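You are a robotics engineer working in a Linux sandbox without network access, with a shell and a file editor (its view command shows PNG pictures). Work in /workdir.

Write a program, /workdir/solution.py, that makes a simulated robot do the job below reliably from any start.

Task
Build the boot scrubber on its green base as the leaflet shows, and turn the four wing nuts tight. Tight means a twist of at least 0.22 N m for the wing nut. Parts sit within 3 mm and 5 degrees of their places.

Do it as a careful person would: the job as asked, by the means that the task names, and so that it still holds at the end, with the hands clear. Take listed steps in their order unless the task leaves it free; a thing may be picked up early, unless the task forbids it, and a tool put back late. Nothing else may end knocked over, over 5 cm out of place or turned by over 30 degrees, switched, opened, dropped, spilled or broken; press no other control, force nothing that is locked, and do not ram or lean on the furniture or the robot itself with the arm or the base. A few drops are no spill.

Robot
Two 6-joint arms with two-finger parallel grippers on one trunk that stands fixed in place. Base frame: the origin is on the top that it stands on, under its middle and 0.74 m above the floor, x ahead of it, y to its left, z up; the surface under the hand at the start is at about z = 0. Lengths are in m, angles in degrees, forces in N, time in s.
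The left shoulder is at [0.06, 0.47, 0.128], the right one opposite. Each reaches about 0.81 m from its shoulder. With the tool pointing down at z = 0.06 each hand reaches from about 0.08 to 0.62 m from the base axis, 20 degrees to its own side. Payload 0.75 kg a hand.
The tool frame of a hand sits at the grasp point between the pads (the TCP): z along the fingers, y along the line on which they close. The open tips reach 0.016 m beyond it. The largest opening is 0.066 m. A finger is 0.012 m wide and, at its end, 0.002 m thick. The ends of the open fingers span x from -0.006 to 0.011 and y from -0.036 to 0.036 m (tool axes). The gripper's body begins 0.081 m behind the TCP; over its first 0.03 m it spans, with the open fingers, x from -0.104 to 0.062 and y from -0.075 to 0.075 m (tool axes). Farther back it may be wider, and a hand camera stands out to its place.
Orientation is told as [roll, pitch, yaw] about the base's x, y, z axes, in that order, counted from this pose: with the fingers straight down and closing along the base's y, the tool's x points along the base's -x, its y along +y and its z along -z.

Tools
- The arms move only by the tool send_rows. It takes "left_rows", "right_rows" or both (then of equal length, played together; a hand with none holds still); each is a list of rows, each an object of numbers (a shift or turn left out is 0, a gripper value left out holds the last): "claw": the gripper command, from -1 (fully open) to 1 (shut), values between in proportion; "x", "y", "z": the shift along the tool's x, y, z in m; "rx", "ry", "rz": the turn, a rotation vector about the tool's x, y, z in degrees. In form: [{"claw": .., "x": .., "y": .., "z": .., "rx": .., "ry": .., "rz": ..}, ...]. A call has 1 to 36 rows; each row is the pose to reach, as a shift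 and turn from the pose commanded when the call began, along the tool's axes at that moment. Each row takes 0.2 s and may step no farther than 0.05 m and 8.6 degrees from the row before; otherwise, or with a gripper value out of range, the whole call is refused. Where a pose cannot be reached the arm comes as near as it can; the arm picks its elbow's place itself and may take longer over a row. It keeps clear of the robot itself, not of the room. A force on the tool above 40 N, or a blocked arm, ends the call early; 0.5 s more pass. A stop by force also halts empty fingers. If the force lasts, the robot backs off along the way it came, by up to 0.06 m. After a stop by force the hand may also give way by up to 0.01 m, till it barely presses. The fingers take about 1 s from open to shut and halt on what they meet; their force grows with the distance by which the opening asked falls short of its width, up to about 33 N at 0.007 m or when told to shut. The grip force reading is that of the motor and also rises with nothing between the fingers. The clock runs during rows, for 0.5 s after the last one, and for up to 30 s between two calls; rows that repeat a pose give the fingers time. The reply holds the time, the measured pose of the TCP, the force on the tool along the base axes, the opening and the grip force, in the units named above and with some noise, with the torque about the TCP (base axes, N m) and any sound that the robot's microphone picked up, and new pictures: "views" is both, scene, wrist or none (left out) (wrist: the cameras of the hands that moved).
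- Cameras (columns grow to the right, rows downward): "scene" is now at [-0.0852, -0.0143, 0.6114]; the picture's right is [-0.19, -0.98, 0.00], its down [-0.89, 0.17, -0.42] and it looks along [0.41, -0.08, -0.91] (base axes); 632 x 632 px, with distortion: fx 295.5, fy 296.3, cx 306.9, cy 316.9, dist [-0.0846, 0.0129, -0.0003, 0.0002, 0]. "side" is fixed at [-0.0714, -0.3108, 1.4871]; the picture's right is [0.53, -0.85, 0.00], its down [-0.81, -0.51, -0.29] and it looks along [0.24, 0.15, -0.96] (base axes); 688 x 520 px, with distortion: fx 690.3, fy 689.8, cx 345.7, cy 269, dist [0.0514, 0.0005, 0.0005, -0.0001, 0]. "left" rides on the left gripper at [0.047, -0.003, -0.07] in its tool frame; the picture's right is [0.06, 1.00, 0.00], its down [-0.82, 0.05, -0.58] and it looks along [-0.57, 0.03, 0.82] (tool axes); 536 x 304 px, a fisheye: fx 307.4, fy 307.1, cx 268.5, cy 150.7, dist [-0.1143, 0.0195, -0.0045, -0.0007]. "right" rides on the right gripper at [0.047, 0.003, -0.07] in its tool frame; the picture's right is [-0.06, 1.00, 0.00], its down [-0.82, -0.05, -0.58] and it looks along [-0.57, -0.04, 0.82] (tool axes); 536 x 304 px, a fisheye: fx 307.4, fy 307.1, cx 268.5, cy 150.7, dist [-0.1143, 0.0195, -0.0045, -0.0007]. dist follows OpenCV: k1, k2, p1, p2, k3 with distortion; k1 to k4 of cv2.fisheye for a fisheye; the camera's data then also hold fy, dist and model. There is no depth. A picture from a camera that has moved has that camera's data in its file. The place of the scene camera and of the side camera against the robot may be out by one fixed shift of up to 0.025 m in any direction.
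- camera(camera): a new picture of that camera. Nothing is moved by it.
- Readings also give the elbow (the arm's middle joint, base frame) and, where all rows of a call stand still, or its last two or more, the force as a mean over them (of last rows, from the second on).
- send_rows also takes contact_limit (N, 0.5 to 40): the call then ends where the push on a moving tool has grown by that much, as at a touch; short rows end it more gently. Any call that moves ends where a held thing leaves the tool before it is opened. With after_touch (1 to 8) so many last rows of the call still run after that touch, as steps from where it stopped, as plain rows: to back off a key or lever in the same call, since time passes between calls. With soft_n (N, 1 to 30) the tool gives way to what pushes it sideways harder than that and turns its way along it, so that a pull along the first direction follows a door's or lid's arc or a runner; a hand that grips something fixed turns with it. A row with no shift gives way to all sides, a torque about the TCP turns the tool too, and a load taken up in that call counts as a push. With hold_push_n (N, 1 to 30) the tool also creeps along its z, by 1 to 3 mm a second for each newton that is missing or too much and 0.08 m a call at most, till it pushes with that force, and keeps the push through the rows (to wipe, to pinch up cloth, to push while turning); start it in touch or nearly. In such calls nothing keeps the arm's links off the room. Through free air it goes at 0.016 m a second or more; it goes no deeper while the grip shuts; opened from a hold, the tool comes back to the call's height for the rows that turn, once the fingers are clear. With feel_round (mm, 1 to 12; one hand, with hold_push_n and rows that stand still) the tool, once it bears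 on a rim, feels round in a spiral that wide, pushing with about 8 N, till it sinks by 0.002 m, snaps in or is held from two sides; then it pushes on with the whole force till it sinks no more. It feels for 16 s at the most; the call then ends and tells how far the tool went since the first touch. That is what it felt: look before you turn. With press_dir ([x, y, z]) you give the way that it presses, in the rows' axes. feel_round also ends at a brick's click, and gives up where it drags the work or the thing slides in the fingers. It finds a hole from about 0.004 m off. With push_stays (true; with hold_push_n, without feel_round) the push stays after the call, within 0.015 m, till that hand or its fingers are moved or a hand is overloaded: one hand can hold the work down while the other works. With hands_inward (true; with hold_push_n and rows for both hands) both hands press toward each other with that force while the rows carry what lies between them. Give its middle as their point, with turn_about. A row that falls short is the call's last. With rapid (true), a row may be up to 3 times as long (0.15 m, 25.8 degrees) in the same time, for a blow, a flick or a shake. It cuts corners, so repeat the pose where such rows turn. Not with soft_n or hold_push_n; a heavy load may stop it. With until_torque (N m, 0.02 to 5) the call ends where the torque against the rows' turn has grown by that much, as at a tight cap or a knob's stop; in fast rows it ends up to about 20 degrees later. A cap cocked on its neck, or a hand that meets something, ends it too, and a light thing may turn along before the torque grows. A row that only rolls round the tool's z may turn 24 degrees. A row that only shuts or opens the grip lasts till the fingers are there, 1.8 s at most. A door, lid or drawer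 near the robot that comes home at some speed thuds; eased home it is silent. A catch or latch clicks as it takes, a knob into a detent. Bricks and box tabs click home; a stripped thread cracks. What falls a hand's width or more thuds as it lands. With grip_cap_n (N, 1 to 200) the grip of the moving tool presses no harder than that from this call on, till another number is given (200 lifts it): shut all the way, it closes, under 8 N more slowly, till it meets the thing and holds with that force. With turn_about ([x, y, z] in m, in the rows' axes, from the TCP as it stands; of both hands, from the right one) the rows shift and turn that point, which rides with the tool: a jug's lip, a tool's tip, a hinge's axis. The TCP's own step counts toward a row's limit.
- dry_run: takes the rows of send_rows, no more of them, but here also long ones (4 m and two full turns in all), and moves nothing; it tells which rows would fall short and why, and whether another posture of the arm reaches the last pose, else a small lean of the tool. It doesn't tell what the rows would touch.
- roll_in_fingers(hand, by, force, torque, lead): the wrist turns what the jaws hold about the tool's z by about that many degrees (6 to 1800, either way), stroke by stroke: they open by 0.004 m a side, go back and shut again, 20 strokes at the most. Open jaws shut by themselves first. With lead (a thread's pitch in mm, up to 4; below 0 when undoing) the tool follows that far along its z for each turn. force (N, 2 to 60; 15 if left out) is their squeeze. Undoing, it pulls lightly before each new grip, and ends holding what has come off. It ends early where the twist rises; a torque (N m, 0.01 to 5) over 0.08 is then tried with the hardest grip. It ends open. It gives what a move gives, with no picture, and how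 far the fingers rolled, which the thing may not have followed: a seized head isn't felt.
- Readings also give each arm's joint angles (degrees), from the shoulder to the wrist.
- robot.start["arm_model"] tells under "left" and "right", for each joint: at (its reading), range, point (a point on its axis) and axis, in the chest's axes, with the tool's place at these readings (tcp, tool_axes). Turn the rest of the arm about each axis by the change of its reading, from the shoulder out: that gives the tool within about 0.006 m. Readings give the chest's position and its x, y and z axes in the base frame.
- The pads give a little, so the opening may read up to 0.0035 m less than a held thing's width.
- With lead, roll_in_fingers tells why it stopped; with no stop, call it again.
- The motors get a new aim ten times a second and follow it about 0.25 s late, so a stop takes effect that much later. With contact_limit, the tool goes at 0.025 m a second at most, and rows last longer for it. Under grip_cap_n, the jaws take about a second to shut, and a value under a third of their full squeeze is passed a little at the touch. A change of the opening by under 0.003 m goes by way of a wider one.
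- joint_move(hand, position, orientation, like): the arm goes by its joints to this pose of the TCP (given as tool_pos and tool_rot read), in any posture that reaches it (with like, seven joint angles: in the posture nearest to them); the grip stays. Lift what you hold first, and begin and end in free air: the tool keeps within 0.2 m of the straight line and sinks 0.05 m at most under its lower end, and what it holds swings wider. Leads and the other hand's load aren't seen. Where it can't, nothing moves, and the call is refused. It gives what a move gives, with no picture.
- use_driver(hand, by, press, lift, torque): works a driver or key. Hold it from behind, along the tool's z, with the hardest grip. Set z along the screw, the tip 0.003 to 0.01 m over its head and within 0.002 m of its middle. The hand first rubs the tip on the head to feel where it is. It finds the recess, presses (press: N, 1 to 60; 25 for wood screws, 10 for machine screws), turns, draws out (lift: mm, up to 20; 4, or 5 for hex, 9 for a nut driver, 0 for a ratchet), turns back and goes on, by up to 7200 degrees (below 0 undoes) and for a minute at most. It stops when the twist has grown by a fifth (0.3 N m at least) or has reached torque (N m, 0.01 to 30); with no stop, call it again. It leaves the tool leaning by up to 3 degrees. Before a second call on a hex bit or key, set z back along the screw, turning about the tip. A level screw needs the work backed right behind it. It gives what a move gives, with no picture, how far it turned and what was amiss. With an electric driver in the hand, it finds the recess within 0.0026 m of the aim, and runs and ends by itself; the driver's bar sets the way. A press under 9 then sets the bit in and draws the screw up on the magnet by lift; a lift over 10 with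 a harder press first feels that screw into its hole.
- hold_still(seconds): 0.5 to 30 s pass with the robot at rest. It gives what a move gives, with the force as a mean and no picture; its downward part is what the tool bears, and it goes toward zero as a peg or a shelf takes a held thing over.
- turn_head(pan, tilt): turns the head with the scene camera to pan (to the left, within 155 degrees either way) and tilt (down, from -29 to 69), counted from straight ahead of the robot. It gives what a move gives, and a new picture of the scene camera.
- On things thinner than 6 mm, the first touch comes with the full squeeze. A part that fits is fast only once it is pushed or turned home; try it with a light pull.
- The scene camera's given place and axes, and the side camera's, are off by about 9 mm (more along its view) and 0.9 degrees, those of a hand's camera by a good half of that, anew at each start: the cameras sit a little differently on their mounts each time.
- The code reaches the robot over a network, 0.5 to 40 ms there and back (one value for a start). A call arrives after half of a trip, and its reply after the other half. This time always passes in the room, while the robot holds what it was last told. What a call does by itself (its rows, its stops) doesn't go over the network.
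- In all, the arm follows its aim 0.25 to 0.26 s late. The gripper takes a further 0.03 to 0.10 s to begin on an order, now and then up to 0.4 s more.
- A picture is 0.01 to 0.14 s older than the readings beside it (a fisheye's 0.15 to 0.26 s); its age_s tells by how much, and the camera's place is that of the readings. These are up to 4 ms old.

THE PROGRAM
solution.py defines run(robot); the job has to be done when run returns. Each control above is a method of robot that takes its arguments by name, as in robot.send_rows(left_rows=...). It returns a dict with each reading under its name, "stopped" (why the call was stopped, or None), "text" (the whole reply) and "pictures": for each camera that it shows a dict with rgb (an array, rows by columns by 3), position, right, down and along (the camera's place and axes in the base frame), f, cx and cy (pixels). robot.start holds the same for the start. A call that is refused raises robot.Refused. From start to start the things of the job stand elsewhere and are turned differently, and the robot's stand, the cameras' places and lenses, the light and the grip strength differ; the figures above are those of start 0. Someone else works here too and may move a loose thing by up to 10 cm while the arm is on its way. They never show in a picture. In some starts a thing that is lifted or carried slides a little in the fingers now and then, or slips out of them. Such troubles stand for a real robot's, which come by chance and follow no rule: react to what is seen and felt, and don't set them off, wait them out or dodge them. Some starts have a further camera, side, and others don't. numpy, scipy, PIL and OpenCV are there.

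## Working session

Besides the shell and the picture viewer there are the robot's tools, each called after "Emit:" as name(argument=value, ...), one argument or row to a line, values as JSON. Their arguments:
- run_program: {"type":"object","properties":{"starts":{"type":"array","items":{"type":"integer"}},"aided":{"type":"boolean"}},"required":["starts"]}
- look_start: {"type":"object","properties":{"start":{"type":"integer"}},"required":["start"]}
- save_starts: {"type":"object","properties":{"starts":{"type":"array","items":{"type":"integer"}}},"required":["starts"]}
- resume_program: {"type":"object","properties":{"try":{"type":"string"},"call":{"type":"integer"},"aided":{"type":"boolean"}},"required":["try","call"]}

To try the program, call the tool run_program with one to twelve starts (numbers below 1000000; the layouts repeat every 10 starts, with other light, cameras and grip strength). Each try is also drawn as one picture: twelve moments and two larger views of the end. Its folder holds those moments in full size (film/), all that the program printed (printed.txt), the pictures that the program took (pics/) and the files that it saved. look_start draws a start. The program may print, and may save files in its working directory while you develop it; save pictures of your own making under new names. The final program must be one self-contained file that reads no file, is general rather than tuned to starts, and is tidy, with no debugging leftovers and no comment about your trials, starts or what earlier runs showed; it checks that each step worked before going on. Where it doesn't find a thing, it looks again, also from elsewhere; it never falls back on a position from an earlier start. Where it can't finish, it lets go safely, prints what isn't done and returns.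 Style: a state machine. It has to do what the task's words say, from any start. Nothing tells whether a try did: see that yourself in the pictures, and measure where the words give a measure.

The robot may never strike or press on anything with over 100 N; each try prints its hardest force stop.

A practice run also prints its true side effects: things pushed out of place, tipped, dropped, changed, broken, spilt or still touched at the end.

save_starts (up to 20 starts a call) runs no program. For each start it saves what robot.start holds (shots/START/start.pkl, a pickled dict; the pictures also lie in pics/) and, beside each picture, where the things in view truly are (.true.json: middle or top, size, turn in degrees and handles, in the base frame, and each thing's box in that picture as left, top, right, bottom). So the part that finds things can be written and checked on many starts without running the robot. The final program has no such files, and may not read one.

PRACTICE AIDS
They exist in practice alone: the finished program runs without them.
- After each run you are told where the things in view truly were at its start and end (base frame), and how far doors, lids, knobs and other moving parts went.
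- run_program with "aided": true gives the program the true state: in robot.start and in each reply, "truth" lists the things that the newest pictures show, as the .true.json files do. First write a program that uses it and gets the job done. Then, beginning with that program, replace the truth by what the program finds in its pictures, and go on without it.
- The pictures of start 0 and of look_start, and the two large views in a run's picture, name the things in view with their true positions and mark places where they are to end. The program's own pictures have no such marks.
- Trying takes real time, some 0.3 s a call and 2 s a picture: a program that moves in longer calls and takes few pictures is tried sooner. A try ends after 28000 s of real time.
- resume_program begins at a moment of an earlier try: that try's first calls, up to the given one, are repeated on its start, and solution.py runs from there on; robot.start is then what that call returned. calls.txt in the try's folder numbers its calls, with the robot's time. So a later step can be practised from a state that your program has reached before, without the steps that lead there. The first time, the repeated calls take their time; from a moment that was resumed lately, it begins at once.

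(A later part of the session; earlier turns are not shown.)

```bash
cd /workdir; for s in 42 48; do echo "=== $s"; grep -v "glide\|open \|go_and_see\|   fit\|agree\|== choose\|== recover" runs/021_start$s/log.txt | cut -c1-170 | sed -n 5,400p; done | head -230
```

```text
=== 42
[39 94 c8] adjust 2.23 [309.43 -46.9    3.24] -0.16
[48 123 c9] adjust 2.13 [308.5  -48.22   2.21] -0.18
[51 127 c10] stock sid(269,-236) sid(294,-336) red(291,232) red(297,331) bla(683,128) bla(299,144) cov(291,-524) cov(275,-456) scr(406,441) scr(472,216) spa(383,-576) spa
[51 127 c10] == inspect left black sole brush seat None tilt 44 at [683. 128.   0.] 63 to [661. 132.]
[54 141 c10]   pinpoint True [680.6 130.9  -1.8] 57.5
[54 141 c10] == draw_near left black sole brush seat None tilt 44 at [681. 131.  -2.] 57 to [648. 136.]
[67 185 c12] stock sid(265,-236) sid(296,-336) red(291,232) red(299,331) bla(643,156) bla(295,144) cov(291,-524) cov(283,-464) scr(402,441) scr(472,216) spa(385,-582) spa
[67 185 c12] == inspect left black sole brush seat None tilt 0 at [295. 144.   0.] 172 to [120. 150.]
[70 196 c12]   pinpoint True [294.6 146.3  -0.5] 172.1
[70 196 c12] == grasp left black sole brush seat None tilt 0 at [295. 146.  -1.] 172 to [120. 150.]
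[70 196 c12] #### grasp black sole brush upright True topples 0 truth-est [ 8.4 -2.3  1. ] yaw -0.1
[72 199 c12]   still_there False
[72 199 c12] SETBACK grasp Setback('the black sole brush has been moved') 
[78 215 c13] stock sid(265,-236) sid(296,-336) red(297,331) red(288,233) bla(643,156) bla(235,132) cov(287,-524) cov(275,-456) scr(406,441) scr(472,216) spa(383,-576) spa
[78 215 c14] == inspect left black sole brush seat None tilt 8 at [235. 132.   0.] 172 to [120. 250.]
[81 227 c14]   pinpoint True [232.1 135.8  -0.9] 172.3
[81 227 c14] == grasp left black sole brush seat None tilt 8 at [232. 136.  -1.] 172 to [120. 250.]
[81 227 c14] #### grasp black sole brush upright True topples 0 truth-est [ 7.9 -1.8  1.4] yaw -0.3
[84 234 c14]   still_there True
[89 244 c14] == lay_down
[93 255 c14] SETBACK lay_down Setback('toppled on purpose') 
[99 270 c16] stock sid(265,-236) sid(292,-336) red(299,331) red(289,234) bla(643,154) bla(83,248) cov(287,-464) cov(291,-524) scr(406,441) scr(472,216) spa(383,-576) spa(
[99 270 c16] == inspect left black sole brush seat None tilt 0 at [ 83. 248.   0.] 116 to [120.  75.]
[101 279 c16]   pinpoint True [ 83.6 239.3   0.2] 115.1
[101 279 c16] == grasp left black sole brush seat None tilt 0 at [ 84. 239.   0.] 115 to [140. 300.]
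[101 279 c16] #### grasp black sole brush upright True topples 1 truth-est [ 8.4 -0.3  0.3] yaw -0.1
[101 279 c16] #### NEXT wing nut
[105 291 c18] stock sid(267,-236) sid(296,-336) red(291,232) red(299,331) bla(647,156) bla(83,246) cov(291,-524) cov(287,-464) scr(409,437) scr(472,216) spa(419,-320) spa
[105 291 c18] == inspect right wing nut seat None tilt 0 at [ 483. -544.    0.] 171 to [140.   0.]
[108 302 c18]   pinpoint True [ 477.9 -529.    -0. ] 112.3
[108 302 c19] == grasp right wing nut seat None tilt 0 at [ 478. -529.   -0.] 112 to [140.   0.]
[108 302 c19] #### grasp wing nut upright True topples 0 truth-est [-57.9  56.    0.5] yaw 13.7
[110 309 c19]   still_there True
[116 320 c19] == lay_down
[120 335 c19] !! send_rows  {} ['right hand out of reach, approached as far as the arm can']
[123 339 c19] SETBACK lay_down Setback('toppled on purpose') 
[132 366 c20] stock sid(265,-236) sid(294,-336) red(291,232) red(299,331) bla(643,156) bla(81,248) cov(275,-456) cov(295,-524) scr(406,441) scr(472,216) spa(387,-584) spa
[132 366 c21] == inspect right wing nut seat None tilt 8 at [516. -91.   0.] 0 to [140.   0.]
[135 380 c23]   pinpoint True [507.1 -86.5  -0.1] 87.1
[135 380 c23] == grasp right wing nut seat None tilt 8 at [507. -87.  -0.] 87 to [140.   0.]
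[135 380 c23] #### grasp wing nut upright True topples 1 truth-est [ -31.1 -262.5    0.6] yaw -16.1
[135 380 c23] #### NEXT spacer tube
[141 400 c24] stock sid(269,-236) sid(292,-336) red(289,232) red(299,331) bla(647,156) bla(83,248) cov(291,-524) cov(275,-456) scr(402,441) scr(472,218) spa(383,-580) spa
[141 400 c25] == inspect right spacer tube seat None tilt 0 at [ 507. -172.    0.] 0 to [140.   0.]
[144 412 c25]   pinpoint True [ 506.4 -168.4   -1.3] 1.2
[144 412 c25] == grasp right spacer tube seat None tilt 0 at [ 506. -168.   -1.] 1 to [140.   0.]
[144 412 c25] #### grasp spacer tube upright True topples 0 truth-est [ 6.6 -4.6  1.8] yaw 44.8
[146 414 c25]   still_there True
[152 426 c25] == lay_down
[157 439 c25] SETBACK lay_down Setback('toppled on purpose') 
[162 454 c27] stock sid(267,-236) sid(296,-336) red(291,232) red(297,331) bla(647,156) bla(83,248) cov(295,-524) cov(285,-464) scr(402,441) scr(472,216) spa(83,-132) spa(
[162 454 c27] == inspect right spacer tube seat None tilt 0 at [  83. -132.    0.] 0 to [140.   0.]
[165 468 c27]   pinpoint True [  88.9 -145.3    9.7] -83.8
[165 468 c27] == search
[170 485 c29] stock sid(269,-236) sid(294,-336) red(291,232) red(299,331) bla(647,156) bla(83,248) cov(293,-524) cov(283,-464) scr(402,441) scr(472,220) spa(83,-132) spa(
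[170 485 c29] == inspect right spacer tube seat None tilt 0 at [  83. -132.    0.] 0 to [140.   0.]
[173 494 c30]   pinpoint True [  88.5 -145.2    9.8] -80.0
[173 494 c30] == search
[175 500 c30] == search
[175 500 c30] #### NEXT side brush
[182 529 c31] stock sid(267,-236) sid(294,-336) red(289,232) red(295,331) bla(647,156) bla(83,248) cov(283,-464) cov(291,-524) scr(406,441) scr(472,216) spa(641,-192) win
[182 529 c31] == inspect right side brush seat None tilt 0 at [ 294. -336.    0.] 178 to [140.   0.]
[184 536 c32]   pinpoint True [ 299.5 -329.4   -0.9] 179.8
[184 536 c32] == grasp right side brush seat None tilt 0 at [ 300. -329.   -1.] 180 to [140.   0.]
[184 536 c32] #### grasp side brush upright True topples 0 truth-est [ 5.5 -1.1  0.9] yaw 0.2
[186 540 c32]   still_there True
[192 551 c32] == lay_down
[195 562 c32] !! send_rows  {} ['right hand out of reach, approached as far as the arm can']
[198 565 c32] !! send_rows  {} ['right hand out of reach, approached as far as the arm can']
[198 565 c32] SETBACK lay_down Setback('toppled on purpose') 
[210 599 c34] stock sid(265,-236) sid(159,-7) red(293,232) red(295,331) bla(645,156) bla(87,244) cov(287,-468) cov(291,-528) scr(402,441) scr(472,216) spa(83,-130) spa(64
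[210 599 c34] == inspect left side brush seat None tilt 8 at [159.  -7.   0.] -91 to [80. 75.]
[213 613 c34]   pinpoint True [156.1 -16.5   0.2] -88.9
[213 613 c34] == grasp left side brush seat None tilt 0 at [156. -16.   0.] -89 to [80. 75.]
[213 613 c34] #### grasp side brush upright True topples 1 truth-est [11.4  5.2  3.8] yaw -0.1
[213 613 c34] #### NEXT scraper bar
[219 632 c36] stock sid(263,-236) sid(159,-7) red(291,232) red(299,331) bla(645,156) bla(83,250) cov(287,-468) cov(291,-528) scr(406,441) scr(472,216) spa(83,-130) spa(64
[219 632 c36] == inspect left scraper bar seat None tilt 0 at [406. 442.   0.] 162 to [320. 400.]
[221 639 c37]   pinpoint True [398.6 431.7  -1.9] -19.9
[221 639 c37] == grasp left scraper bar seat None tilt 0 at [399. 432.  -2.] -20 to [320. 400.]
[221 639 c37] #### grasp scraper bar upright True topples 0 truth-est [10.4 -2.7  1.9] yaw -0.1
[223 644 c37]   still_there True
[228 653 c37] == lay_down
[233 664 c37] SETBACK lay_down Setback('toppled on purpose') 
[237 675 c39] stock sid(261,-236) sid(159,-7) red(289,232) red(295,327) bla(643,154) bla(83,248) cov(283,-468) cov(293,-528) scr(472,216) scr(339,438) spa(83,-130) spa(64
[237 675 c39] == inspect left scraper bar seat None tilt 0 at [339. 438.  13.] -6 to [320. 400.]
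[240 687 c40]   pinpoint True [321.2 421.4  11.1] -7.9
[240 687 c41] == grasp left scraper bar seat None tilt 0 at [321. 421.  11.] -8 to [480. 375.]
[240 687 c41] #### grasp scraper bar upright False topples 1 truth-est [ 9.6 -3.2  2. ] yaw -0.1
[242 694 c41]   still_there True
[247 704 c41] == lay_down
[254 726 c42] == inspect left scraper bar seat None tilt 0 at [480. 375.   0.] 158 to [280. 150.]
[256 733 c43]   pinpoint True [478.2 363.7  11.9] 157.4
[256 733 c48] == grasp left scraper bar seat None tilt 8 at [478. 364.  12.] 157 to [  80. -275.]
[256 733 c48] #### grasp scraper bar upright False topples 1 truth-est [ 9.  -3.   1.2] yaw 0.6
[258 743 c48]   still_there True
[264 754 c48] == lay_down
[271 775 c49] == inspect right scraper bar seat None tilt 0 at [  80. -275.    0.] 158 to [  80. -200.]
[276 800 c50]   pinpoint True [  76.1 -292.5   11.5] 157.4
[276 800 c50] == grasp right scraper bar seat None tilt 0 at [  76. -293.   12.] 157 to [ 100. -225.]
[276 800 c50] #### grasp scraper bar upright False topples 1 truth-est [ 6.1 -0.7  1.5] yaw 0.6
[278 805 c50]   still_there True
[283 815 c50] == lay_down
[289 829 c50] == inspect right scraper bar seat None tilt 0 at [ 100. -225.    0.] 135 to [440. -25.]
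[291 834 c52]   pinpoint True [  92.1 -234.3   12.2] 134.4
[291 834 c53] == grasp right scraper bar seat None tilt 0 at [  92. -234.   12.] 134 to [ 360. -325.]
[291 834 c53] #### grasp scraper bar upright False topples 1 truth-est [6.3 0.5 0.9] yaw -0.4
[291 834 c53] #### NEXT wing nut
[295 849 c54] stock sid(265,-236) sid(157,-7) red(299,331) red(287,236) bla(643,156) bla(83,246) cov(275,-456) cov(291,-524) scr(472,216) scr(2,-198) spa(83,-130) spa(641
[295 849 c54] == inspect right wing nut seat None tilt 0 at [ 419. -484.    0.] 171 to [100.   0.]
[297 856 c55]   pinpoint True [ 415.8 -468.8    0. ] 47.3
[297 856 c55] == grasp right wing nut seat None tilt 0 at [ 416. -469.    0.] 47 to [100.   0.]
[297 856 c55] #### grasp wing nut upright True topples 0 truth-est [ 4.2 -4.2  0.5] yaw -11.3
[299 863 c55]   still_there True
[304 873 c55] == lay_down
[310 891 c56] SETBACK lay_down Setback('toppled on purpose') 
[316 910 c57] stock sid(265,-236) sid(159,-9) red(291,232) red(299,331) bla(643,156) bla(83,252) cov(291,-524) cov(275,-456) scr(472,220) scr(4,-206) spa(83,-130) spa(641
[316 910 c57] == inspect right wing nut seat None tilt 0 at [99. -2.  0.] 9 to [80. 50.]
[319 923 c59]   pinpoint True [92.7 -6.7 -0.1] -114.3
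[319 923 c60] == grasp right wing nut seat None tilt 0 at [93. -7. -0.] -114 to [100.  50.]
[319 923 c60] #### grasp wing nut upright True topples 1 truth-est [10.3 -1.3  0.6] yaw 0.3
[319 923 c60] #### NEXT red sole brush
[325 944 c61] stock sid(265,-236) sid(159,-9) red(289,232) red(297,331) bla(647,156) bla(83,248) cov(287,-464) cov(295,-524) scr(472,220) scr(4,-206) spa(83,-130) spa(641
[325 944 c61] == inspect left red sole brush seat None tilt 0 at [297. 332.   0.] 172 to [360. 400.]
[328 951 c61]   pinpoint True [291.7 324.8  -0.4] 174.5
[328 951 c61] == grasp left red sole brush seat None tilt 0 at [292. 325.  -0.] 175 to [340. 400.]
[328 951 c61] #### grasp red sole brush upright True topples 0 truth-est [ 9.3 -2.8  0.9] yaw 0.5
[330 955 c62]   still_there True
[335 965 c62] == lay_down
[339 974 c62] SETBACK lay_down Setback('toppled on purpose') 
[344 986 c63] stock sid(267,-236) sid(159,-9) red(347,404) red(289,232) bla(643,156) bla(81,246) cov(295,-524) cov(275,-456) scr(472,220) scr(2,-198) spa(83,-130) spa(641
[344 986 c63] == inspect left red sole brush seat None tilt 0 at [347. 404.   0.] 176 to [320. 325.]
[346 996 c63]   pinpoint True [342.9 398.6  -1.1] 176.8
[346 996 c63] == grasp left red sole brush seat None tilt 0 at [343. 399.  -1.] 177 to [340. 300.]
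[346 996 c63] #### grasp red sole brush upright True topples 1 truth-est [ 9.1 -2.6  1.6] yaw 0.2
[346 996 c63] #### NEXT wing nut
[350 1008 c65] stock sid(269,-236) sid(159,-9) red(347,404) red(291,232) bla(647,158) bla(83,248) cov(295,-524) cov(275,-456) scr(472,220) scr(1,-196) spa(83,-130) spa(64
[350 1008 c65] == inspect right wing nut seat None tilt 0 at [ 475. -360.    0.] 171 to [ 80. -50.]
[353 1019 c66]   pinpoint True [ 470.  -346.5   -0. ] -27.4
[353 1019 c66] == grasp right wing nut seat None tilt 0 at [ 470. -347.   -0.] -27 to [ 80. -50.]
[353 1019 c66] #### grasp wing nut upright True topples 0 truth-est [ 6.  -2.5  0.5] yaw 8.4
[355 1024 c66]   still_there False
[355 1024 c66] SETBACK grasp Setback('the wing nut has been moved') 
[360 1038 c67] stock sid(265,-236) sid(159,-9) red(355,404) red(291,234) bla(647,158) bla(83,248) cov(275,-456) cov(295,-524) scr(472,216) scr(1,-196) spa(83,-130) spa(64
[360 1038 c67] == inspect right wing nut seat None tilt 0 at [ 471. -356.    0.] 171 to [ 80. -50.]
[363 1048 c68]   pinpoint True [ 470.  -347.2    0. ] 152.5
[363 1048 c68] == grasp right wing nut seat None tilt 0 at [ 470. -347.    0.] 152 to [ 80. -50.]
[363 1048 c68] #### grasp wing nut upright True topples 0 truth-est [ 6.  -1.8  0.5] yaw 8.5
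[366 1055 c68]   still_there False
[366 1055 c68] SETBACK grasp Setback('the wing nut has been moved') 
[371 1068 c70] stock sid(265,-236) sid(159,-9) red(345,404) red(289,232) bla(647,156) bla(83,248) cov(283,-516) cov(283,-468) scr(472,216) scr(4,-206) spa(83,-130) spa(64
[371 1068 c70] == inspect right wing nut seat None tilt 0 at [95. -0.  0.] 85 to [80. 75.]
[374 1084 c71]   pinpoint True [92.9 -8.4 -0.3] 73.1
[374 1084 c71] == grasp right wing nut seat None tilt 0 at [93. -8. -0.] 73 to [100.  50.]
[374 1084 c71] #### grasp wing nut upright True topples 0 truth-est [10.1  0.4  0.8] yaw -7.1
[376 1090 c71]   still_there True
[381 1100 c71] == lay_down
[384 1105 c71] !! send_rows  {} ['right hand out of reach, approached as far as the arm can']
[387 1109 c71] SETBACK lay_down Setback('toppled on purpose') 
[401 1146 c73] stock sid(265,-236) sid(159,-9) red(351,404) red(291,232) bla(643,156) bla(84,248) cov(291,-524) cov(283,-464) scr(472,216) scr(1,-196) spa(83,-130) spa(64
[401 1146 c73] == search
[406 1162 c74] stock sid(269,-236) sid(159,-9) red(291,232) red(345,404) bla(647,158) bla(83,252) cov(291,-524) cov(285,-468) scr(472,220) scr(2,-198) spa(83,-130) spa(64
[406 1162 c74] == search
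[406 1162 c74] #### NEXT None
[406 1162 c74] == finish
[408 1172 c74] == report
[408 1172 c74] real 1320
=== 48
[38 83 c8] adjust 1.16 [ 317.23 -152.63    2.62] -0.1
[47 110 c8] adjust 1.21 [ 315.98 -152.79    2.33] -0.28
[50 115 c9] stock sid(308,-452) sid(254,-348) red(423,232) red(103,271) bla(295,188) bla(243,36) cov(311,-548) cov(315,-608) scr(491,105) scr(583,45) spa(454,-504) spa(42
[50 115 c10] == inspect left black sole brush seat None tilt 0 at [295. 188.   0.] 176 to [100.   0.]
[53 125 c10]   pinpoint True [291.9 182.6   0.2] -1.3
[53 125 c10] == grasp left black sole brush seat None tilt 0 at [292. 183.   0.] -1 to [100.   0.]
[53 125 c10] #### grasp black sole brush upright True topples 0 truth-est [-2.9  2.4  0.3] yaw 0.3
[55 128 c10]   still_there True
[60 138 c10] == lay_down
[63 149 c10] !! send_rows  {} ['left hand out of reach, approached as far as the arm can']
[66 153 c10] SETBACK lay_down Setback('toppled on purpose') 
[72 173 c11] stock sid(310,-452) sid(260,-348) red(419,224) red(103,271) bla(117,18) bla(243,36) cov(317,-608) cov(313,-548) scr(491,109) scr(587,49) spa(458,-508) spa(42
[72 173 c12] == inspect left black sole brush seat None tilt 0 at [117.  18.   0.] 98 to [ 80. -75.]
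[75 186 c12]   pinpoint True [119.2  18.9  -0.3] 97.1
[75 186 c12] == grasp left black sole brush seat None tilt 0 at [119.  19.  -0.] 97 to [ 80. -75.]
[75 186 c12] #### grasp black sole brush upright True topples 1 truth-est [-2.2  1.1  0.8] yaw -0.1
[75 186 c12] #### NEXT wing nut
[80 204 c13] stock sid(308,-452) sid(258,-348) red(423,228) red(103,271) bla(119,16) bla(245,36) cov(315,-608) cov(311,-548) scr(491,109) scr(585,46) spa(454,-504) spa(42
[80 204 c14] == inspect right wing nut seat None tilt 0 at [ 443. -608.    0.] 171 to [180. -50.]
[82 210 c14]   pinpoint True [ 440.8 -597.2   -0.1] 167.8
[82 210 c14] == grasp right wing nut seat None tilt 0 at [ 441. -597.   -0.] 168 to [180. -50.]
[82 210 c14] #### grasp wing nut upright True topples 0 truth-est [ -2.8 153.2   0.6] yaw 8.2
[84 215 c14]   still_there True
[89 225 c14] == lay_down
[95 243 c15] !! send_rows  {'the right forearm leant on something, up to 10 N': ''} ['right hand out of reach, approached as far as the arm can']
[95 243 c15] SETBACK lay_down Setback('toppled on purpose') 
[96 245 c15] !! send_rows  {'the right forearm leant on something, up to 9 N': ''} []
[97 248 c15] !! send_rows  {'the right forearm leant on something, up to 8 N': ''} []
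[98 250 c15] !! send_rows  {'the right forearm leant on something, up to 6 N': ''} []
[99 252 c15] !! send_rows  {'the right forearm leant on something, up to 5 N': ''} []
[100 255 c15] !! send_rows  {'the right forearm leant on something, up to 5 N': ''} []
[106 274 c16] stock sid(310,-452) sid(258,-348) red(421,222) red(103,271) bla(117,16) bla(243,36) cov(315,-608) cov(315,-548) scr(491,109) scr(587,49) spa(479,-368) spa(4
[106 274 c16] == inspect right wing nut seat None tilt 0 at [171. -88.   0.] 85 to [ 80. -75.]
[109 287 c19]   pinpoint False [171. -88.   0.] 85.4
[111 292 c22]   pinpoint True [174.6 -81.5   0. ] 39.3
[111 292 c22] == grasp right wing nut seat None tilt 0 at [175. -81.   0.] 39 to [ 80. -75.]
[111 292 c22] #### grasp wing nut upright True topples 1 truth-est [351.4 -33.5   0.5] yaw -1.3
[111 292 c22] #### NEXT spacer tube
[116 312 c23] stock sid(310,-452) sid(260,-348) red(423,226) red(103,271) bla(119,20) bla(239,36) cov(313,-608) cov(315,-548) scr(491,109) scr(583,48) spa(456,-506) spa(4
[116 312 c23] == inspect right spacer tube seat None tilt 0 at [ 457. -506.    0.] 0 to [ 80. -75.]
[118 320 c23]   pinpoint True [ 453.4 -494.6   -0.9] 5.6
[118 320 c24] == grasp right spacer tube seat None tilt 0 at [ 453. -495.   -1.] 6 to [ 80. -75.]
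[118 320 c24] #### grasp spacer tube upright True topples 0 truth-est [0.6 4.6 1.4] yaw -11.6
[120 322 c24]   still_there True
[128 336 c24] == lay_down
[134 353 c24] SETBACK lay_down Setback('toppled on purpose') 
[141 372 c25] stock sid(310,-452) sid(260,-348) red(420,218) red(103,271) bla(116,18) bla(241,36) cov(303,-536) cov(315,-608) scr(583,45) scr(491,105) spa(73,-31) spa(423
[141 372 c25] == inspect right spacer tube seat None tilt 0 at [101. -74.   0.] 90 to [180. -50.]
[145 384 c25]   pinpoint False [101.5 -74.1   0. ] 89.9
[147 388 c26]   pinpoint False [101.5 -74.1   0. ] 89.9
[152 404 c27] stock sid(308,-452) sid(258,-348) red(423,224) red(103,271) bla(119,16) bla(239,36) cov(319,-608) cov(311,-548) scr(491,109) scr(585,46) spa(73,-31) spa(423
[152 404 c27] == inspect left spacer tube seat None tilt 0 at [ 73. -32.   0.] 0 to [200. 125.]
[155 418 c28]   pinpoint True [ 94.6 -41.   10.8] 139.2
[155 418 c28] == search
[161 436 c29] stock sid(306,-450) sid(260,-348) red(423,228) red(103,271) bla(117,18) bla(243,36) cov(311,-548) cov(311,-608) scr(493,105) scr(585,46) spa(73,-31) spa(479
[161 436 c29] == inspect left spacer tube seat None tilt 0 at [ 73. -31.   0.] 0 to [200. 125.]
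[163 444 c30]   pinpoint True [ 95.7 -41.3  10.8] 130.0
[163 444 c30] == search
[167 454 c30] == search
[167 454 c30] #### NEXT side brush
[174 480 c32] stock sid(308,-452) sid(258,-348) red(423,228) red(103,271) bla(114,18) bla(239,36) cov(315,-548) cov(317,-608) scr(491,107) scr(583,49) spa(73,-32) spa(661
```

```bash
cd /workdir; grep -n -B8 -m1 "row 1 steps" runs/021_start46/log.txt | cut -c1-200;  grep -n -A9 -m1 "row 1 steps" runs/021_start46/log.txt | cut -c1-160; echo; grep -n -B7 -A12 -m1 "found no way" runs/021_start41/log.txt | cut -c1-200; for s in 41 46; do grep "####\|SETBACK\|search\|!!" runs/021_start$s/log.txt | cut -c1-130 | head -48; done
```

```text
307-[227 693 c134]   still_there True
308-[228 694 c134]      glide l z 66.2 err [ 0.3  0.3  0.7 -0.1 -0.2  0.5] F [1.4, -0.3, 1.7] o 16.2 
309-[229 697 c134]      glide l z 31.2 err [ 0.  -0.6  0.4 -0.1  0.2 -0.1] F [-0.4, -1.4, 1.7] o 16.2 
310-[230 699 c134]      glide l z 26.2 err [-0.3 -0.3  0.7 -0.3 -0.1 -0.1] F [0.7, -0.3, 1.6] o 16.2 
311-[231 700 c134]      open l 0.0 -> 3.4
312-[232 703 c134]      glide l z 91.1 err [ 0.1  1.3 -0.8  0.4 -0.1  0. ] F [0.7, 0.6, -3.8] o 3.4 
313-[232 703 c134] == lay_down
314-[233 708 c134] !! send_rows  {} ['left hand out of reach, approached as far as the arm can']
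315:[233 708 c134] SETBACK lay_down Refused('row 1 steps farther than a row can; nothing moved') Traceback (most recent call last):
315:[233 708 c134] SETBACK lay_down Refused('row 1 steps farther than a row can; nothing moved') Traceback (most recent call last):
316-  File "solution.py", line 2275, in logged
317-    try: return state()
318-                ~~~~~^^
319-  File "solution.py", line 2317, in lay_down
320-    if not part.upright or S['topples']: S['focus']=b.move.target[:2,3]; return _lay(b)
321-                                                                                ~~~~^^^
322-  File "solution.py", line 1852, in lay_down
323-    self.cell.travel(arm, self.tool_for(0.06))
324-    ~~~~~~~~~~~~~~~~^^^^^^^^^^^^^^^^^^^^^^^^^^

191-[137 358 c34]      glide r z 35.6 err [ 1.   0.4  0.7  0.1  0.  -0.1] F [0.7, -0.1, 2.1] o 38.0 
192-[138 360 c34]      glide r z 30.6 err [ 0.4  0.3 -0.2  0.2 -0.2 -0. ] F [0.5, -0.5, 1.9] o 38.0 
193-[139 361 c34]      open r 0.0 -> 21.5
194-[140 363 c34]      glide r z 93.8 err [-0.4  0.2 -0.  -0.   0.2 -0. ] F [-0.3, -0.2, -2.9] o 21.5 
195-[140 363 c34] == lay_down
196-[143 375 c35] !! send_rows  {} ['right hand out of reach, approached as far as the arm can']
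197-[144 376 c35]      open r 60.0 -> 60.4
198:[144 376 c35] SETBACK lay_down Refused('it found no way there; nothing moved') Traceback (most recent call last):
199-  File "solution.py", line 2275, in logged
200-    try: return state()
201-                ~~~~~^^
202-  File "solution.py", line 2323, in lay_down
203-    arm.set_opening(0.06); arm.glide(raised(backed_off(arm.tool,0.04),0.03),0.1)
204-                           ~~~~~~~~~^^^^^^^^^^^^^^^^^^^^^^^^^^^^^^^^^^^^^^^^^^^^
205-  File "solution.py", line 2244, in g
206-    r=f(self,*a,**k); after(self,r,*a,**k); return r
207-  File "solution.py", line 877, in glide
208-    self.renew_aim()
209-    ~~~~~~~~~~~~~~^^
210-  File "solution.py", line 898, in renew_aim
[54 130 c10] #### grasp black sole brush upright True topples 0 truth-est [ 1.4  0.1 -0.6] yaw -0.4
[68 162 c10] !! send_rows  {} ['left hand out of reach, approached as far as the arm can']
[68 162 c10] SETBACK lay_down Setback('toppled on purpose') 
[74 177 c16] == search
[79 196 c21] == search
[85 215 c22] == search
[85 215 c22] #### NEXT wing nut
[94 247 c24] #### grasp wing nut upright True topples 0 truth-est [-0.4 -1.   0.7] yaw -9.5
[106 273 c24] SETBACK lay_down Setback('toppled on purpose') 
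[111 286 c25] == search
[116 301 c27] == search
[124 320 c32] == search
[124 320 c32] #### NEXT spacer tube
[132 351 c34] #### grasp spacer tube upright True topples 0 truth-est [-0.5 -1.5  1.8] yaw 3.1
[143 375 c35] !! send_rows  {} ['right hand out of reach, approached as far as the arm can']
[144 376 c35] SETBACK lay_down Refused('it found no way there; nothing moved') Traceback (most recent call last):
[160 424 c37] == search
[169 453 c39] == search
[176 468 c40] == search
[176 468 c40] #### NEXT side brush
[187 508 c42] #### grasp side brush upright True topples 0 truth-est [-1.1 -0.8 -0.9] yaw -0.8
[197 530 c42] !! send_rows  {} ['right hand out of reach, approached as far as the arm can']
[200 534 c42] !! send_rows  {} ['right hand out of reach, approached as far as the arm can']
[200 534 c42] SETBACK lay_down Setback('toppled on purpose') 
[207 548 c42] !! send_rows  {} ['right hand out of reach, approached as far as the arm can']
[208 549 c42] !! send_rows  {} ['right hand out of reach, approached as far as the arm can']
[209 549 c42] !! send_rows  {} ['right hand out of reach, approached as far as the arm can']
[218 583 c44] #### grasp side brush upright True topples 1 truth-est [ 2.9 -1.   7.9] yaw -0.3
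[218 583 c44] #### NEXT scraper bar
[225 607 c47] #### grasp scraper bar upright True topples 0 truth-est [ 0.6 -1.8 -0.9] yaw -0.2
[238 634 c47] SETBACK lay_down Setback('toppled on purpose') 
[246 663 c50] #### grasp scraper bar upright True topples 1 truth-est [-6.  -1.6 -3.3] yaw -0.7
[246 663 c50] #### NEXT wing nut
[256 692 c53] == search
[261 705 c54] == search
[265 714 c54] == search
[265 714 c54] #### NEXT red sole brush
[274 745 c56] #### grasp red sole brush upright True topples 0 truth-est [ 1.3 -2.5 -0.1] yaw -0.7
[286 774 c56] SETBACK lay_down Setback('toppled on purpose') 
[295 802 c57] #### grasp red sole brush upright True topples 1 truth-est [ 0.7 -0.5 -0.4] yaw -0.5
[295 802 c57] #### NEXT wing nut
[300 818 c59] == search
[305 834 c60] == search
[309 843 c60] == search
[309 843 c60] #### NEXT None
[54 128 c10] #### grasp black sole brush upright True topples 0 truth-est [-1.4  0.7 -0.4] yaw -0.1
[66 154 c10] SETBACK lay_down Setback('toppled on purpose') 
[73 177 c12] #### grasp black sole brush upright True topples 1 truth-est [-1.5  0.4 -0.2] yaw 0.3
[73 177 c12] #### NEXT wing nut
[79 198 c14] #### grasp wing nut upright True topples 0 truth-est [1.7 2.6 0.7] yaw 0.2
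[91 228 c15] SETBACK lay_down Setback('toppled on purpose') 
[103 276 c69] == search
[112 336 c109] == search
[115 375 c109] == search
[115 375 c109] #### NEXT spacer tube
[124 405 c111] #### grasp spacer tube upright True topples 0 truth-est [1.  1.  1.3] yaw 35.7
[135 430 c111] SETBACK lay_down Setback('toppled on purpose') 
[144 462 c113] #### grasp spacer tube upright False topples 1 truth-est [-0.3  2.8  0.6] yaw -23.2
[162 506 c114] #### grasp spacer tube upright True topples 1 truth-est [0.  1.6 0.8] yaw -21.9
[162 506 c114] #### NEXT side brush
[170 536 c117] #### grasp side brush upright True topples 0 truth-est [0.2 2.4 0. ] yaw 0.1
[182 558 c117] SETBACK lay_down Setback('toppled on purpose') 
[191 586 c119] #### grasp side brush upright True topples 1 truth-est [0.6 7.4 5.7] yaw -1.6
[191 586 c119] #### NEXT scraper bar
[199 613 c122] #### grasp scraper bar upright True topples 0 truth-est [-1.1  1.4 -1. ] yaw -0.2
[212 646 c122] SETBACK lay_down Setback('toppled on purpose') 
[225 688 c134] #### grasp scraper bar upright False topples 1 truth-est [-0.4  2.3  0.8] yaw -0.7
[233 708 c134] !! send_rows  {} ['left hand out of reach, approached as far as the arm can']
[233 708 c134] SETBACK lay_down Refused('row 1 steps farther than a row can; nothing moved') Traceback (most recent call last):
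[240 722 c134] !! send_rows  {} ['left hand out of reach, approached as far as the arm can']
[240 722 c134] SETBACK choose Refused('row 1 steps farther than a row can; nothing moved') Traceback (most recent call last):
[243 725 c135] !! send_rows  {} ['left hand out of reach, approached as far as the arm can']
[243 725 c135] SETBACK choose Refused('row 1 steps farther than a row can; nothing moved') Traceback (most recent call last):
[246 727 c135] !! send_rows  {} ['left hand out of reach, approached as far as the arm can']
[246 727 c135] SETBACK choose Refused('row 1 steps farther than a row can; nothing moved') Traceback (most recent call last):
[249 730 c135] !! send_rows  {} ['left hand out of reach, approached as far as the arm can']
[249 730 c135] SETBACK choose Refused('row 1 steps farther than a row can; nothing moved') Traceback (most recent call last):
[252 732 c135] !! send_rows  {} ['left hand out of reach, approached as far as the arm can']
[252 732 c135] SETBACK choose Refused('row 1 steps farther than a row can; nothing moved') Traceback (most recent call last):
[255 735 c135] !! send_rows  {} ['left hand out of reach, approached as far as the arm can']
[255 735 c135] SETBACK choose Refused('row 1 steps farther than a row can; nothing moved') Traceback (most recent call last):
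[258 737 c135] !! send_rows  {} ['left hand out of reach, approached as far as the arm can']
[258 737 c135] SETBACK choose Refused('row 1 steps farther than a row can; nothing moved') Traceback (most recent call last):
[260 739 c135] !! send_rows  {} ['left hand out of reach, approached as far as the arm can']
```

```bash
cd /workdir; ls; wc -l src/*.py; cat src/a_head.py src/b_kinematics.py src/c_solids.py
```

```text
dev
pics
runs
shots
solution.py
src
src_020
start0
v
    83 src/a_head.py
    51 src/b_kinematics.py
   121 src/c_solids.py
   267 src/d_vision.py
    61 src/e_parts.py
   140 src/f_search.py
   193 src/g_arm.py
   102 src/h_kinds.py
   180 src/i_bench.py
   310 src/j_cell.py
   161 src/k_plan.py
   510 src/m_job.py
  2179 total
"""Builds the boot scrubber on its green base with two soft arms and three cameras."""

import functools
import itertools

import cv2
import numpy as np
from scipy import ndimage
from scipy.optimize import least_squares
from scipy.spatial import ConvexHull
from scipy.spatial.transform import Rotation

MM = 0.001
DEG = np.pi / 180
X, Y, Z = np.eye(3)


# ---------------------------------------------------------------- poses (4 x 4 matrices)

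def pose(position=(0, 0, 0), rotation=None):
    result = np.eye(4)
    result[:3, 3] = position
    if rotation is not None:
        result[:3, :3] = rotation
    return result


def turn(vector):
    """Rotation matrix of a rotation vector."""
    return cv2.Rodrigues(np.asarray(vector, float))[0]


def turn_vector(rotation):
    return Rotation.from_matrix(rotation[:3, :3]).as_rotvec()


def flat_pose(x, y, z, yaw):
    return pose((x, y, z), turn(Z * yaw))


def inverse(frame):
    return pose(-frame[:3, :3].T @ frame[:3, 3], frame[:3, :3].T)


def carry(frame, points):
    return np.asarray(points, float) @ frame[:3, :3].T + frame[:3, 3]


def nudged(frame, step):
    """The pose shifted by step[:3] and turned about its own origin by step[3:], in outer axes."""
    return pose(frame[:3, 3] + step[:3], turn(step[3:]) @ frame[:3, :3])


def gap(frame, other):
    """The step that nudges `other` into `frame`."""
    return np.r_[frame[:3, 3] - other[:3, 3], turn_vector(frame[:3, :3] @ other[:3, :3].T)]


def raised(frame, height):
    return pose(Z * height) @ frame


def yaw_of(frame):
    return np.arctan2(frame[1, 0], frame[0, 0])


def flattened(frame):
    """The upright pose on the table below a pose."""
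    return flat_pose(*frame[:2, 3], 0, yaw_of(frame))


def wrap(angle, period=2 * np.pi):
    return (angle + period / 2) % period - period / 2


def norm(vectors):
    return np.linalg.norm(vectors, axis=-1)


def unit(vectors):
    return vectors / np.maximum(norm(vectors), 1e-12)[..., None]


# ---------------------------------------------------------------- the arms' build

SHOULDERS = {"left": np.array([0.06, 0.47, 0.128]), "right": np.array([0.06, -0.47, 0.128])}
UPPER_ARM, FOREARM, HAND = np.array([0.06, 0.0, 0.3]), 0.3, 0.1997
LINKS = ((Z, 0 * X), (Y, 0 * X), (Y, UPPER_ARM), (X, FOREARM * X), (Y, 0 * X), (X, 0 * X))
LINK_TO_TOOL = pose(HAND * X, [[0, 0, 1], [0, 1, 0], [-1, 0, 0]])
DOWN = np.diag([-1.0, 1.0, -1.0])
LOWEST = np.array([-165, -80, 22, -120, 12, -166]) * DEG
HIGHEST = np.array([165, 66, 165, 120, 119, 166]) * DEG


def link_poses(side, joints):
    """The poses of the six links and, last, of the tool."""
    frames = [pose(SHOULDERS[side])]
    for (axis, offset), angle in zip(LINKS, joints - np.array([0, 0, np.pi / 2, 0, 0, 0])):
        frames.append(frames[-1] @ pose(offset, turn(axis * angle)))
    return frames[1:] + [frames[-1] @ LINK_TO_TOOL]


def tool_pose(side, joints):
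    return link_poses(side, joints)[-1]


def joints_for(side, tool):
    """Joint angles (elbow up, wrist bent down) that give the tool's pose; NaN beyond the reach."""
    wrist = tool[:3, 3] - HAND * tool[:3, 2] - SHOULDERS[side]
    upper, kink = norm(UPPER_ARM), np.arctan2(UPPER_ARM[0], UPPER_ARM[2])
    cosine = (wrist @ wrist - upper ** 2 - FOREARM ** 2) / (2 * upper * FOREARM)
    if abs(cosine) > 1:
        return np.full(6, np.nan)
    bend, waist = np.arccos(cosine), np.arctan2(wrist[1], wrist[0])
    shoulder = (np.arctan2(np.hypot(wrist[0], wrist[1]), wrist[2]) - kink
                - np.arctan2(FOREARM * np.sin(bend), upper + FOREARM * cosine))
    forearm = turn(Z * waist) @ turn(Y * (shoulder + bend + kink - np.pi / 2))
    rest = forearm.T @ tool[:3, :3] @ LINK_TO_TOOL[:3, :3].T
    return np.array([waist, shoulder, bend + kink, np.arctan2(rest[1, 0], -rest[2, 0]),
                     np.arccos(np.clip(rest[0, 0], -1, 1)), np.arctan2(rest[0, 1], rest[0, 2])])


def jacobian(side, joints):
    """How the tool shifts and turns per radian of each joint."""
    *links, tool = link_poses(side, joints)
    axes = np.array([link[:3, :3] @ axis for link, (axis, _) in zip(links, LINKS)])
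    return np.r_[np.cross(axes, [tool[:3, 3] - link[:3, 3] for link in links]).T, axes.T]


def read_pose(reply, side):
    rotation = Rotation.from_euler("xyz", reply[side + "_tool_rot"], degrees=True).as_matrix()
    return pose(reply[side + "_tool_pos"], rotation @ DOWN)


# ---------------------------------------------------------------- shapes

TABLE, GREEN, WOOD, BLACK, RED, YELLOW, HOLE, CLUTTER, PAPER, STEEL, BLADE, RIDGE = range(12)
COLOURS = np.array([(200, 190, 160), (55, 100, 68), (200, 152, 105), (38, 38, 38), (105, 30, 24),
                    (165, 125, 30), (12, 9, 6), (0, 0, 0), (215, 205, 190)] + [(150, 160, 160)] * 3, np.float32)


class Solid:
    """A convex piece of one material. Only `sharp` pieces have an outline worth fitting."""

    def __init__(self, corners, material, sharp=True):
        self.corners, self.material, self.sharp = np.asarray(corners, float), material, sharp
        hull = ConvexHull(self.corners)
        _, first, face = np.unique(hull.equations.round(5) + 0.0, axis=0, return_index=True,
                                   return_inverse=True)
        self.planes = hull.equations[first]
        edges = [(*np.delete(hull.simplices[i], k), face[i], face[j])
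                 for i, neighbours in enumerate(hull.neighbors) for k, j in enumerate(neighbours)
                 if i < j and face[i] != face[j]]
        edges = np.array(edges)
        self.ends, self.faces = self.corners[edges[:, :2]], self.planes[edges[:, 2:]]
        self.middle = (self.corners.min(0) + self.corners.max(0)) / 2
        self.radius = norm(self.corners - self.middle).max()
        self.wire = np.unique(self.edge_points(max(10 * MM, self.radius / 20)).round(6), axis=0)

    def distance(self, points):
        """A lower bound of each point's distance from the piece; below zero inside it."""
        return (points @ self.planes[:, :3].T + self.planes[:, 3]).max(-1)

    def edge_points(self, spacing):
        counts = np.ceil(norm(self.ends[:, 1] - self.ends[:, 0]) / spacing).astype(int) + 1
        return np.concatenate([np.linspace(a, b, count) for (a, b), count in zip(self.ends, counts)])

    def entry(self, eye, rays):
        """How far each unit ray from the eye runs before it enters (inf if it misses)."""
        depth = np.full(len(rays), np.inf)
        offset = self.middle - eye
        near = np.flatnonzero(offset @ offset - np.maximum(rays @ offset, 0) ** 2 < self.radius ** 2)
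        if len(near):
            slope = rays[near] @ self.planes[:, :3].T + 1e-12
            reach = -(self.planes[:, :3] @ eye + self.planes[:, 3]) / slope
            enter = np.where(slope < 0, reach, 0).max(1)
            leave = np.where(slope > 0, reach, np.inf).min(1)
            depth[near] = np.where(enter < leave, enter, np.inf)
        return depth


def box(xs, ys, zs, material, sharp=True):
    return Solid(np.array(list(itertools.product(xs, ys, zs))) * MM, material, sharp)


def lathe(x, y, profile, material, sides=16, sharp=True):
    """An upright round piece; the profile lists (radius, height) in mm."""
    angles = np.arange(sides) * 2 * np.pi / sides
    swell = 2 / (1 + np.cos(np.pi / sides))
    return Solid(np.array([(x + swell * r * np.cos(a), y + swell * r * np.sin(a), z)
                           for r, z in profile for a in angles]) * MM, material, sharp)


def plate(outline, ys, material, sharp=True):
    """A piece with the same (x, z) outline between two y, in mm."""
    return Solid(np.array([(x, y, z) for x, z in outline for y in ys]) * MM, material, sharp)


def mouth(x, y, z, radius, material=HOLE):
    """The opening of a hole in a top face."""
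    return lathe(x, y, [(radius, z - 0.05), (radius, z + 0.05)], material)


class Body:
    def __init__(self, solids, frame):
        self.solids, self.frame = solids, frame

    def outline(self, eye):
        """Ends, inner point and material of the edges that bound each piece as seen from the eye."""
        local = np.r_[carry(inverse(self.frame), eye), 1]
        ends, inner, material = [np.zeros((0, 2, 3))], [np.zeros((0, 3))], [np.zeros(0, int)]
        for solid in self.solids:
            if solid.sharp:
                front = solid.faces @ local > 0
                ends.append(solid.ends[front[:, 0] != front[:, 1]])
                inner.append(np.tile(solid.middle, (len(ends[-1]), 1)))
                material.append(np.full(len(ends[-1]), solid.material))
        return np.concatenate(ends), np.concatenate(inner), np.concatenate(material)

    def corners(self):
        return carry(self.frame, np.concatenate([solid.corners for solid in self.solids]))


class Crowd:
    """Bodies that stand still, made ready for asking how near others come to them."""

    def __init__(self, bodies):
        self.pieces = [(solid, inverse(body.frame), carry(body.frame, solid.wire))
                       for body in bodies for solid in body.solids if solid.material not in (HOLE, RIDGE)]
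        self.lows = np.array([wire.min(0) for _, _, wire in self.pieces]).reshape(-1, 3)
        self.highs = np.array([wire.max(0) for _, _, wire in self.pieces]).reshape(-1, 3)

    def clearance(self, bodies, enough=0.03):
        """The least distance of the bodies from the crowd, or `enough` if it is more."""
        for solid, back, wire in Crowd(bodies).pieces:
            apart = np.maximum(self.lows - wire.max(0), wire.min(0) - self.highs).max(1)
            for i in np.flatnonzero(apart < max(enough, 0)):
                other, other_back, other_wire = self.pieces[i]
                enough = min(enough, other.distance(carry(other_back, wire)).min(),
                             solid.distance(carry(back, other_wire)).min())
        return enough


def cast(bodies, eye, rays):
    """Distance to and material of the first thing that each ray meets."""
    depth, material = np.full(len(rays), np.inf), np.full(len(rays), TABLE)
    for body in bodies:
        local_eye, local_rays = carry(inverse(body.frame), eye), rays @ body.frame[:3, :3]
        for solid in body.solids:
            entry = solid.entry(local_eye, local_rays)
            closer = entry < depth
            depth[closer], material[closer] = entry[closer], solid.material
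    return depth, material
```

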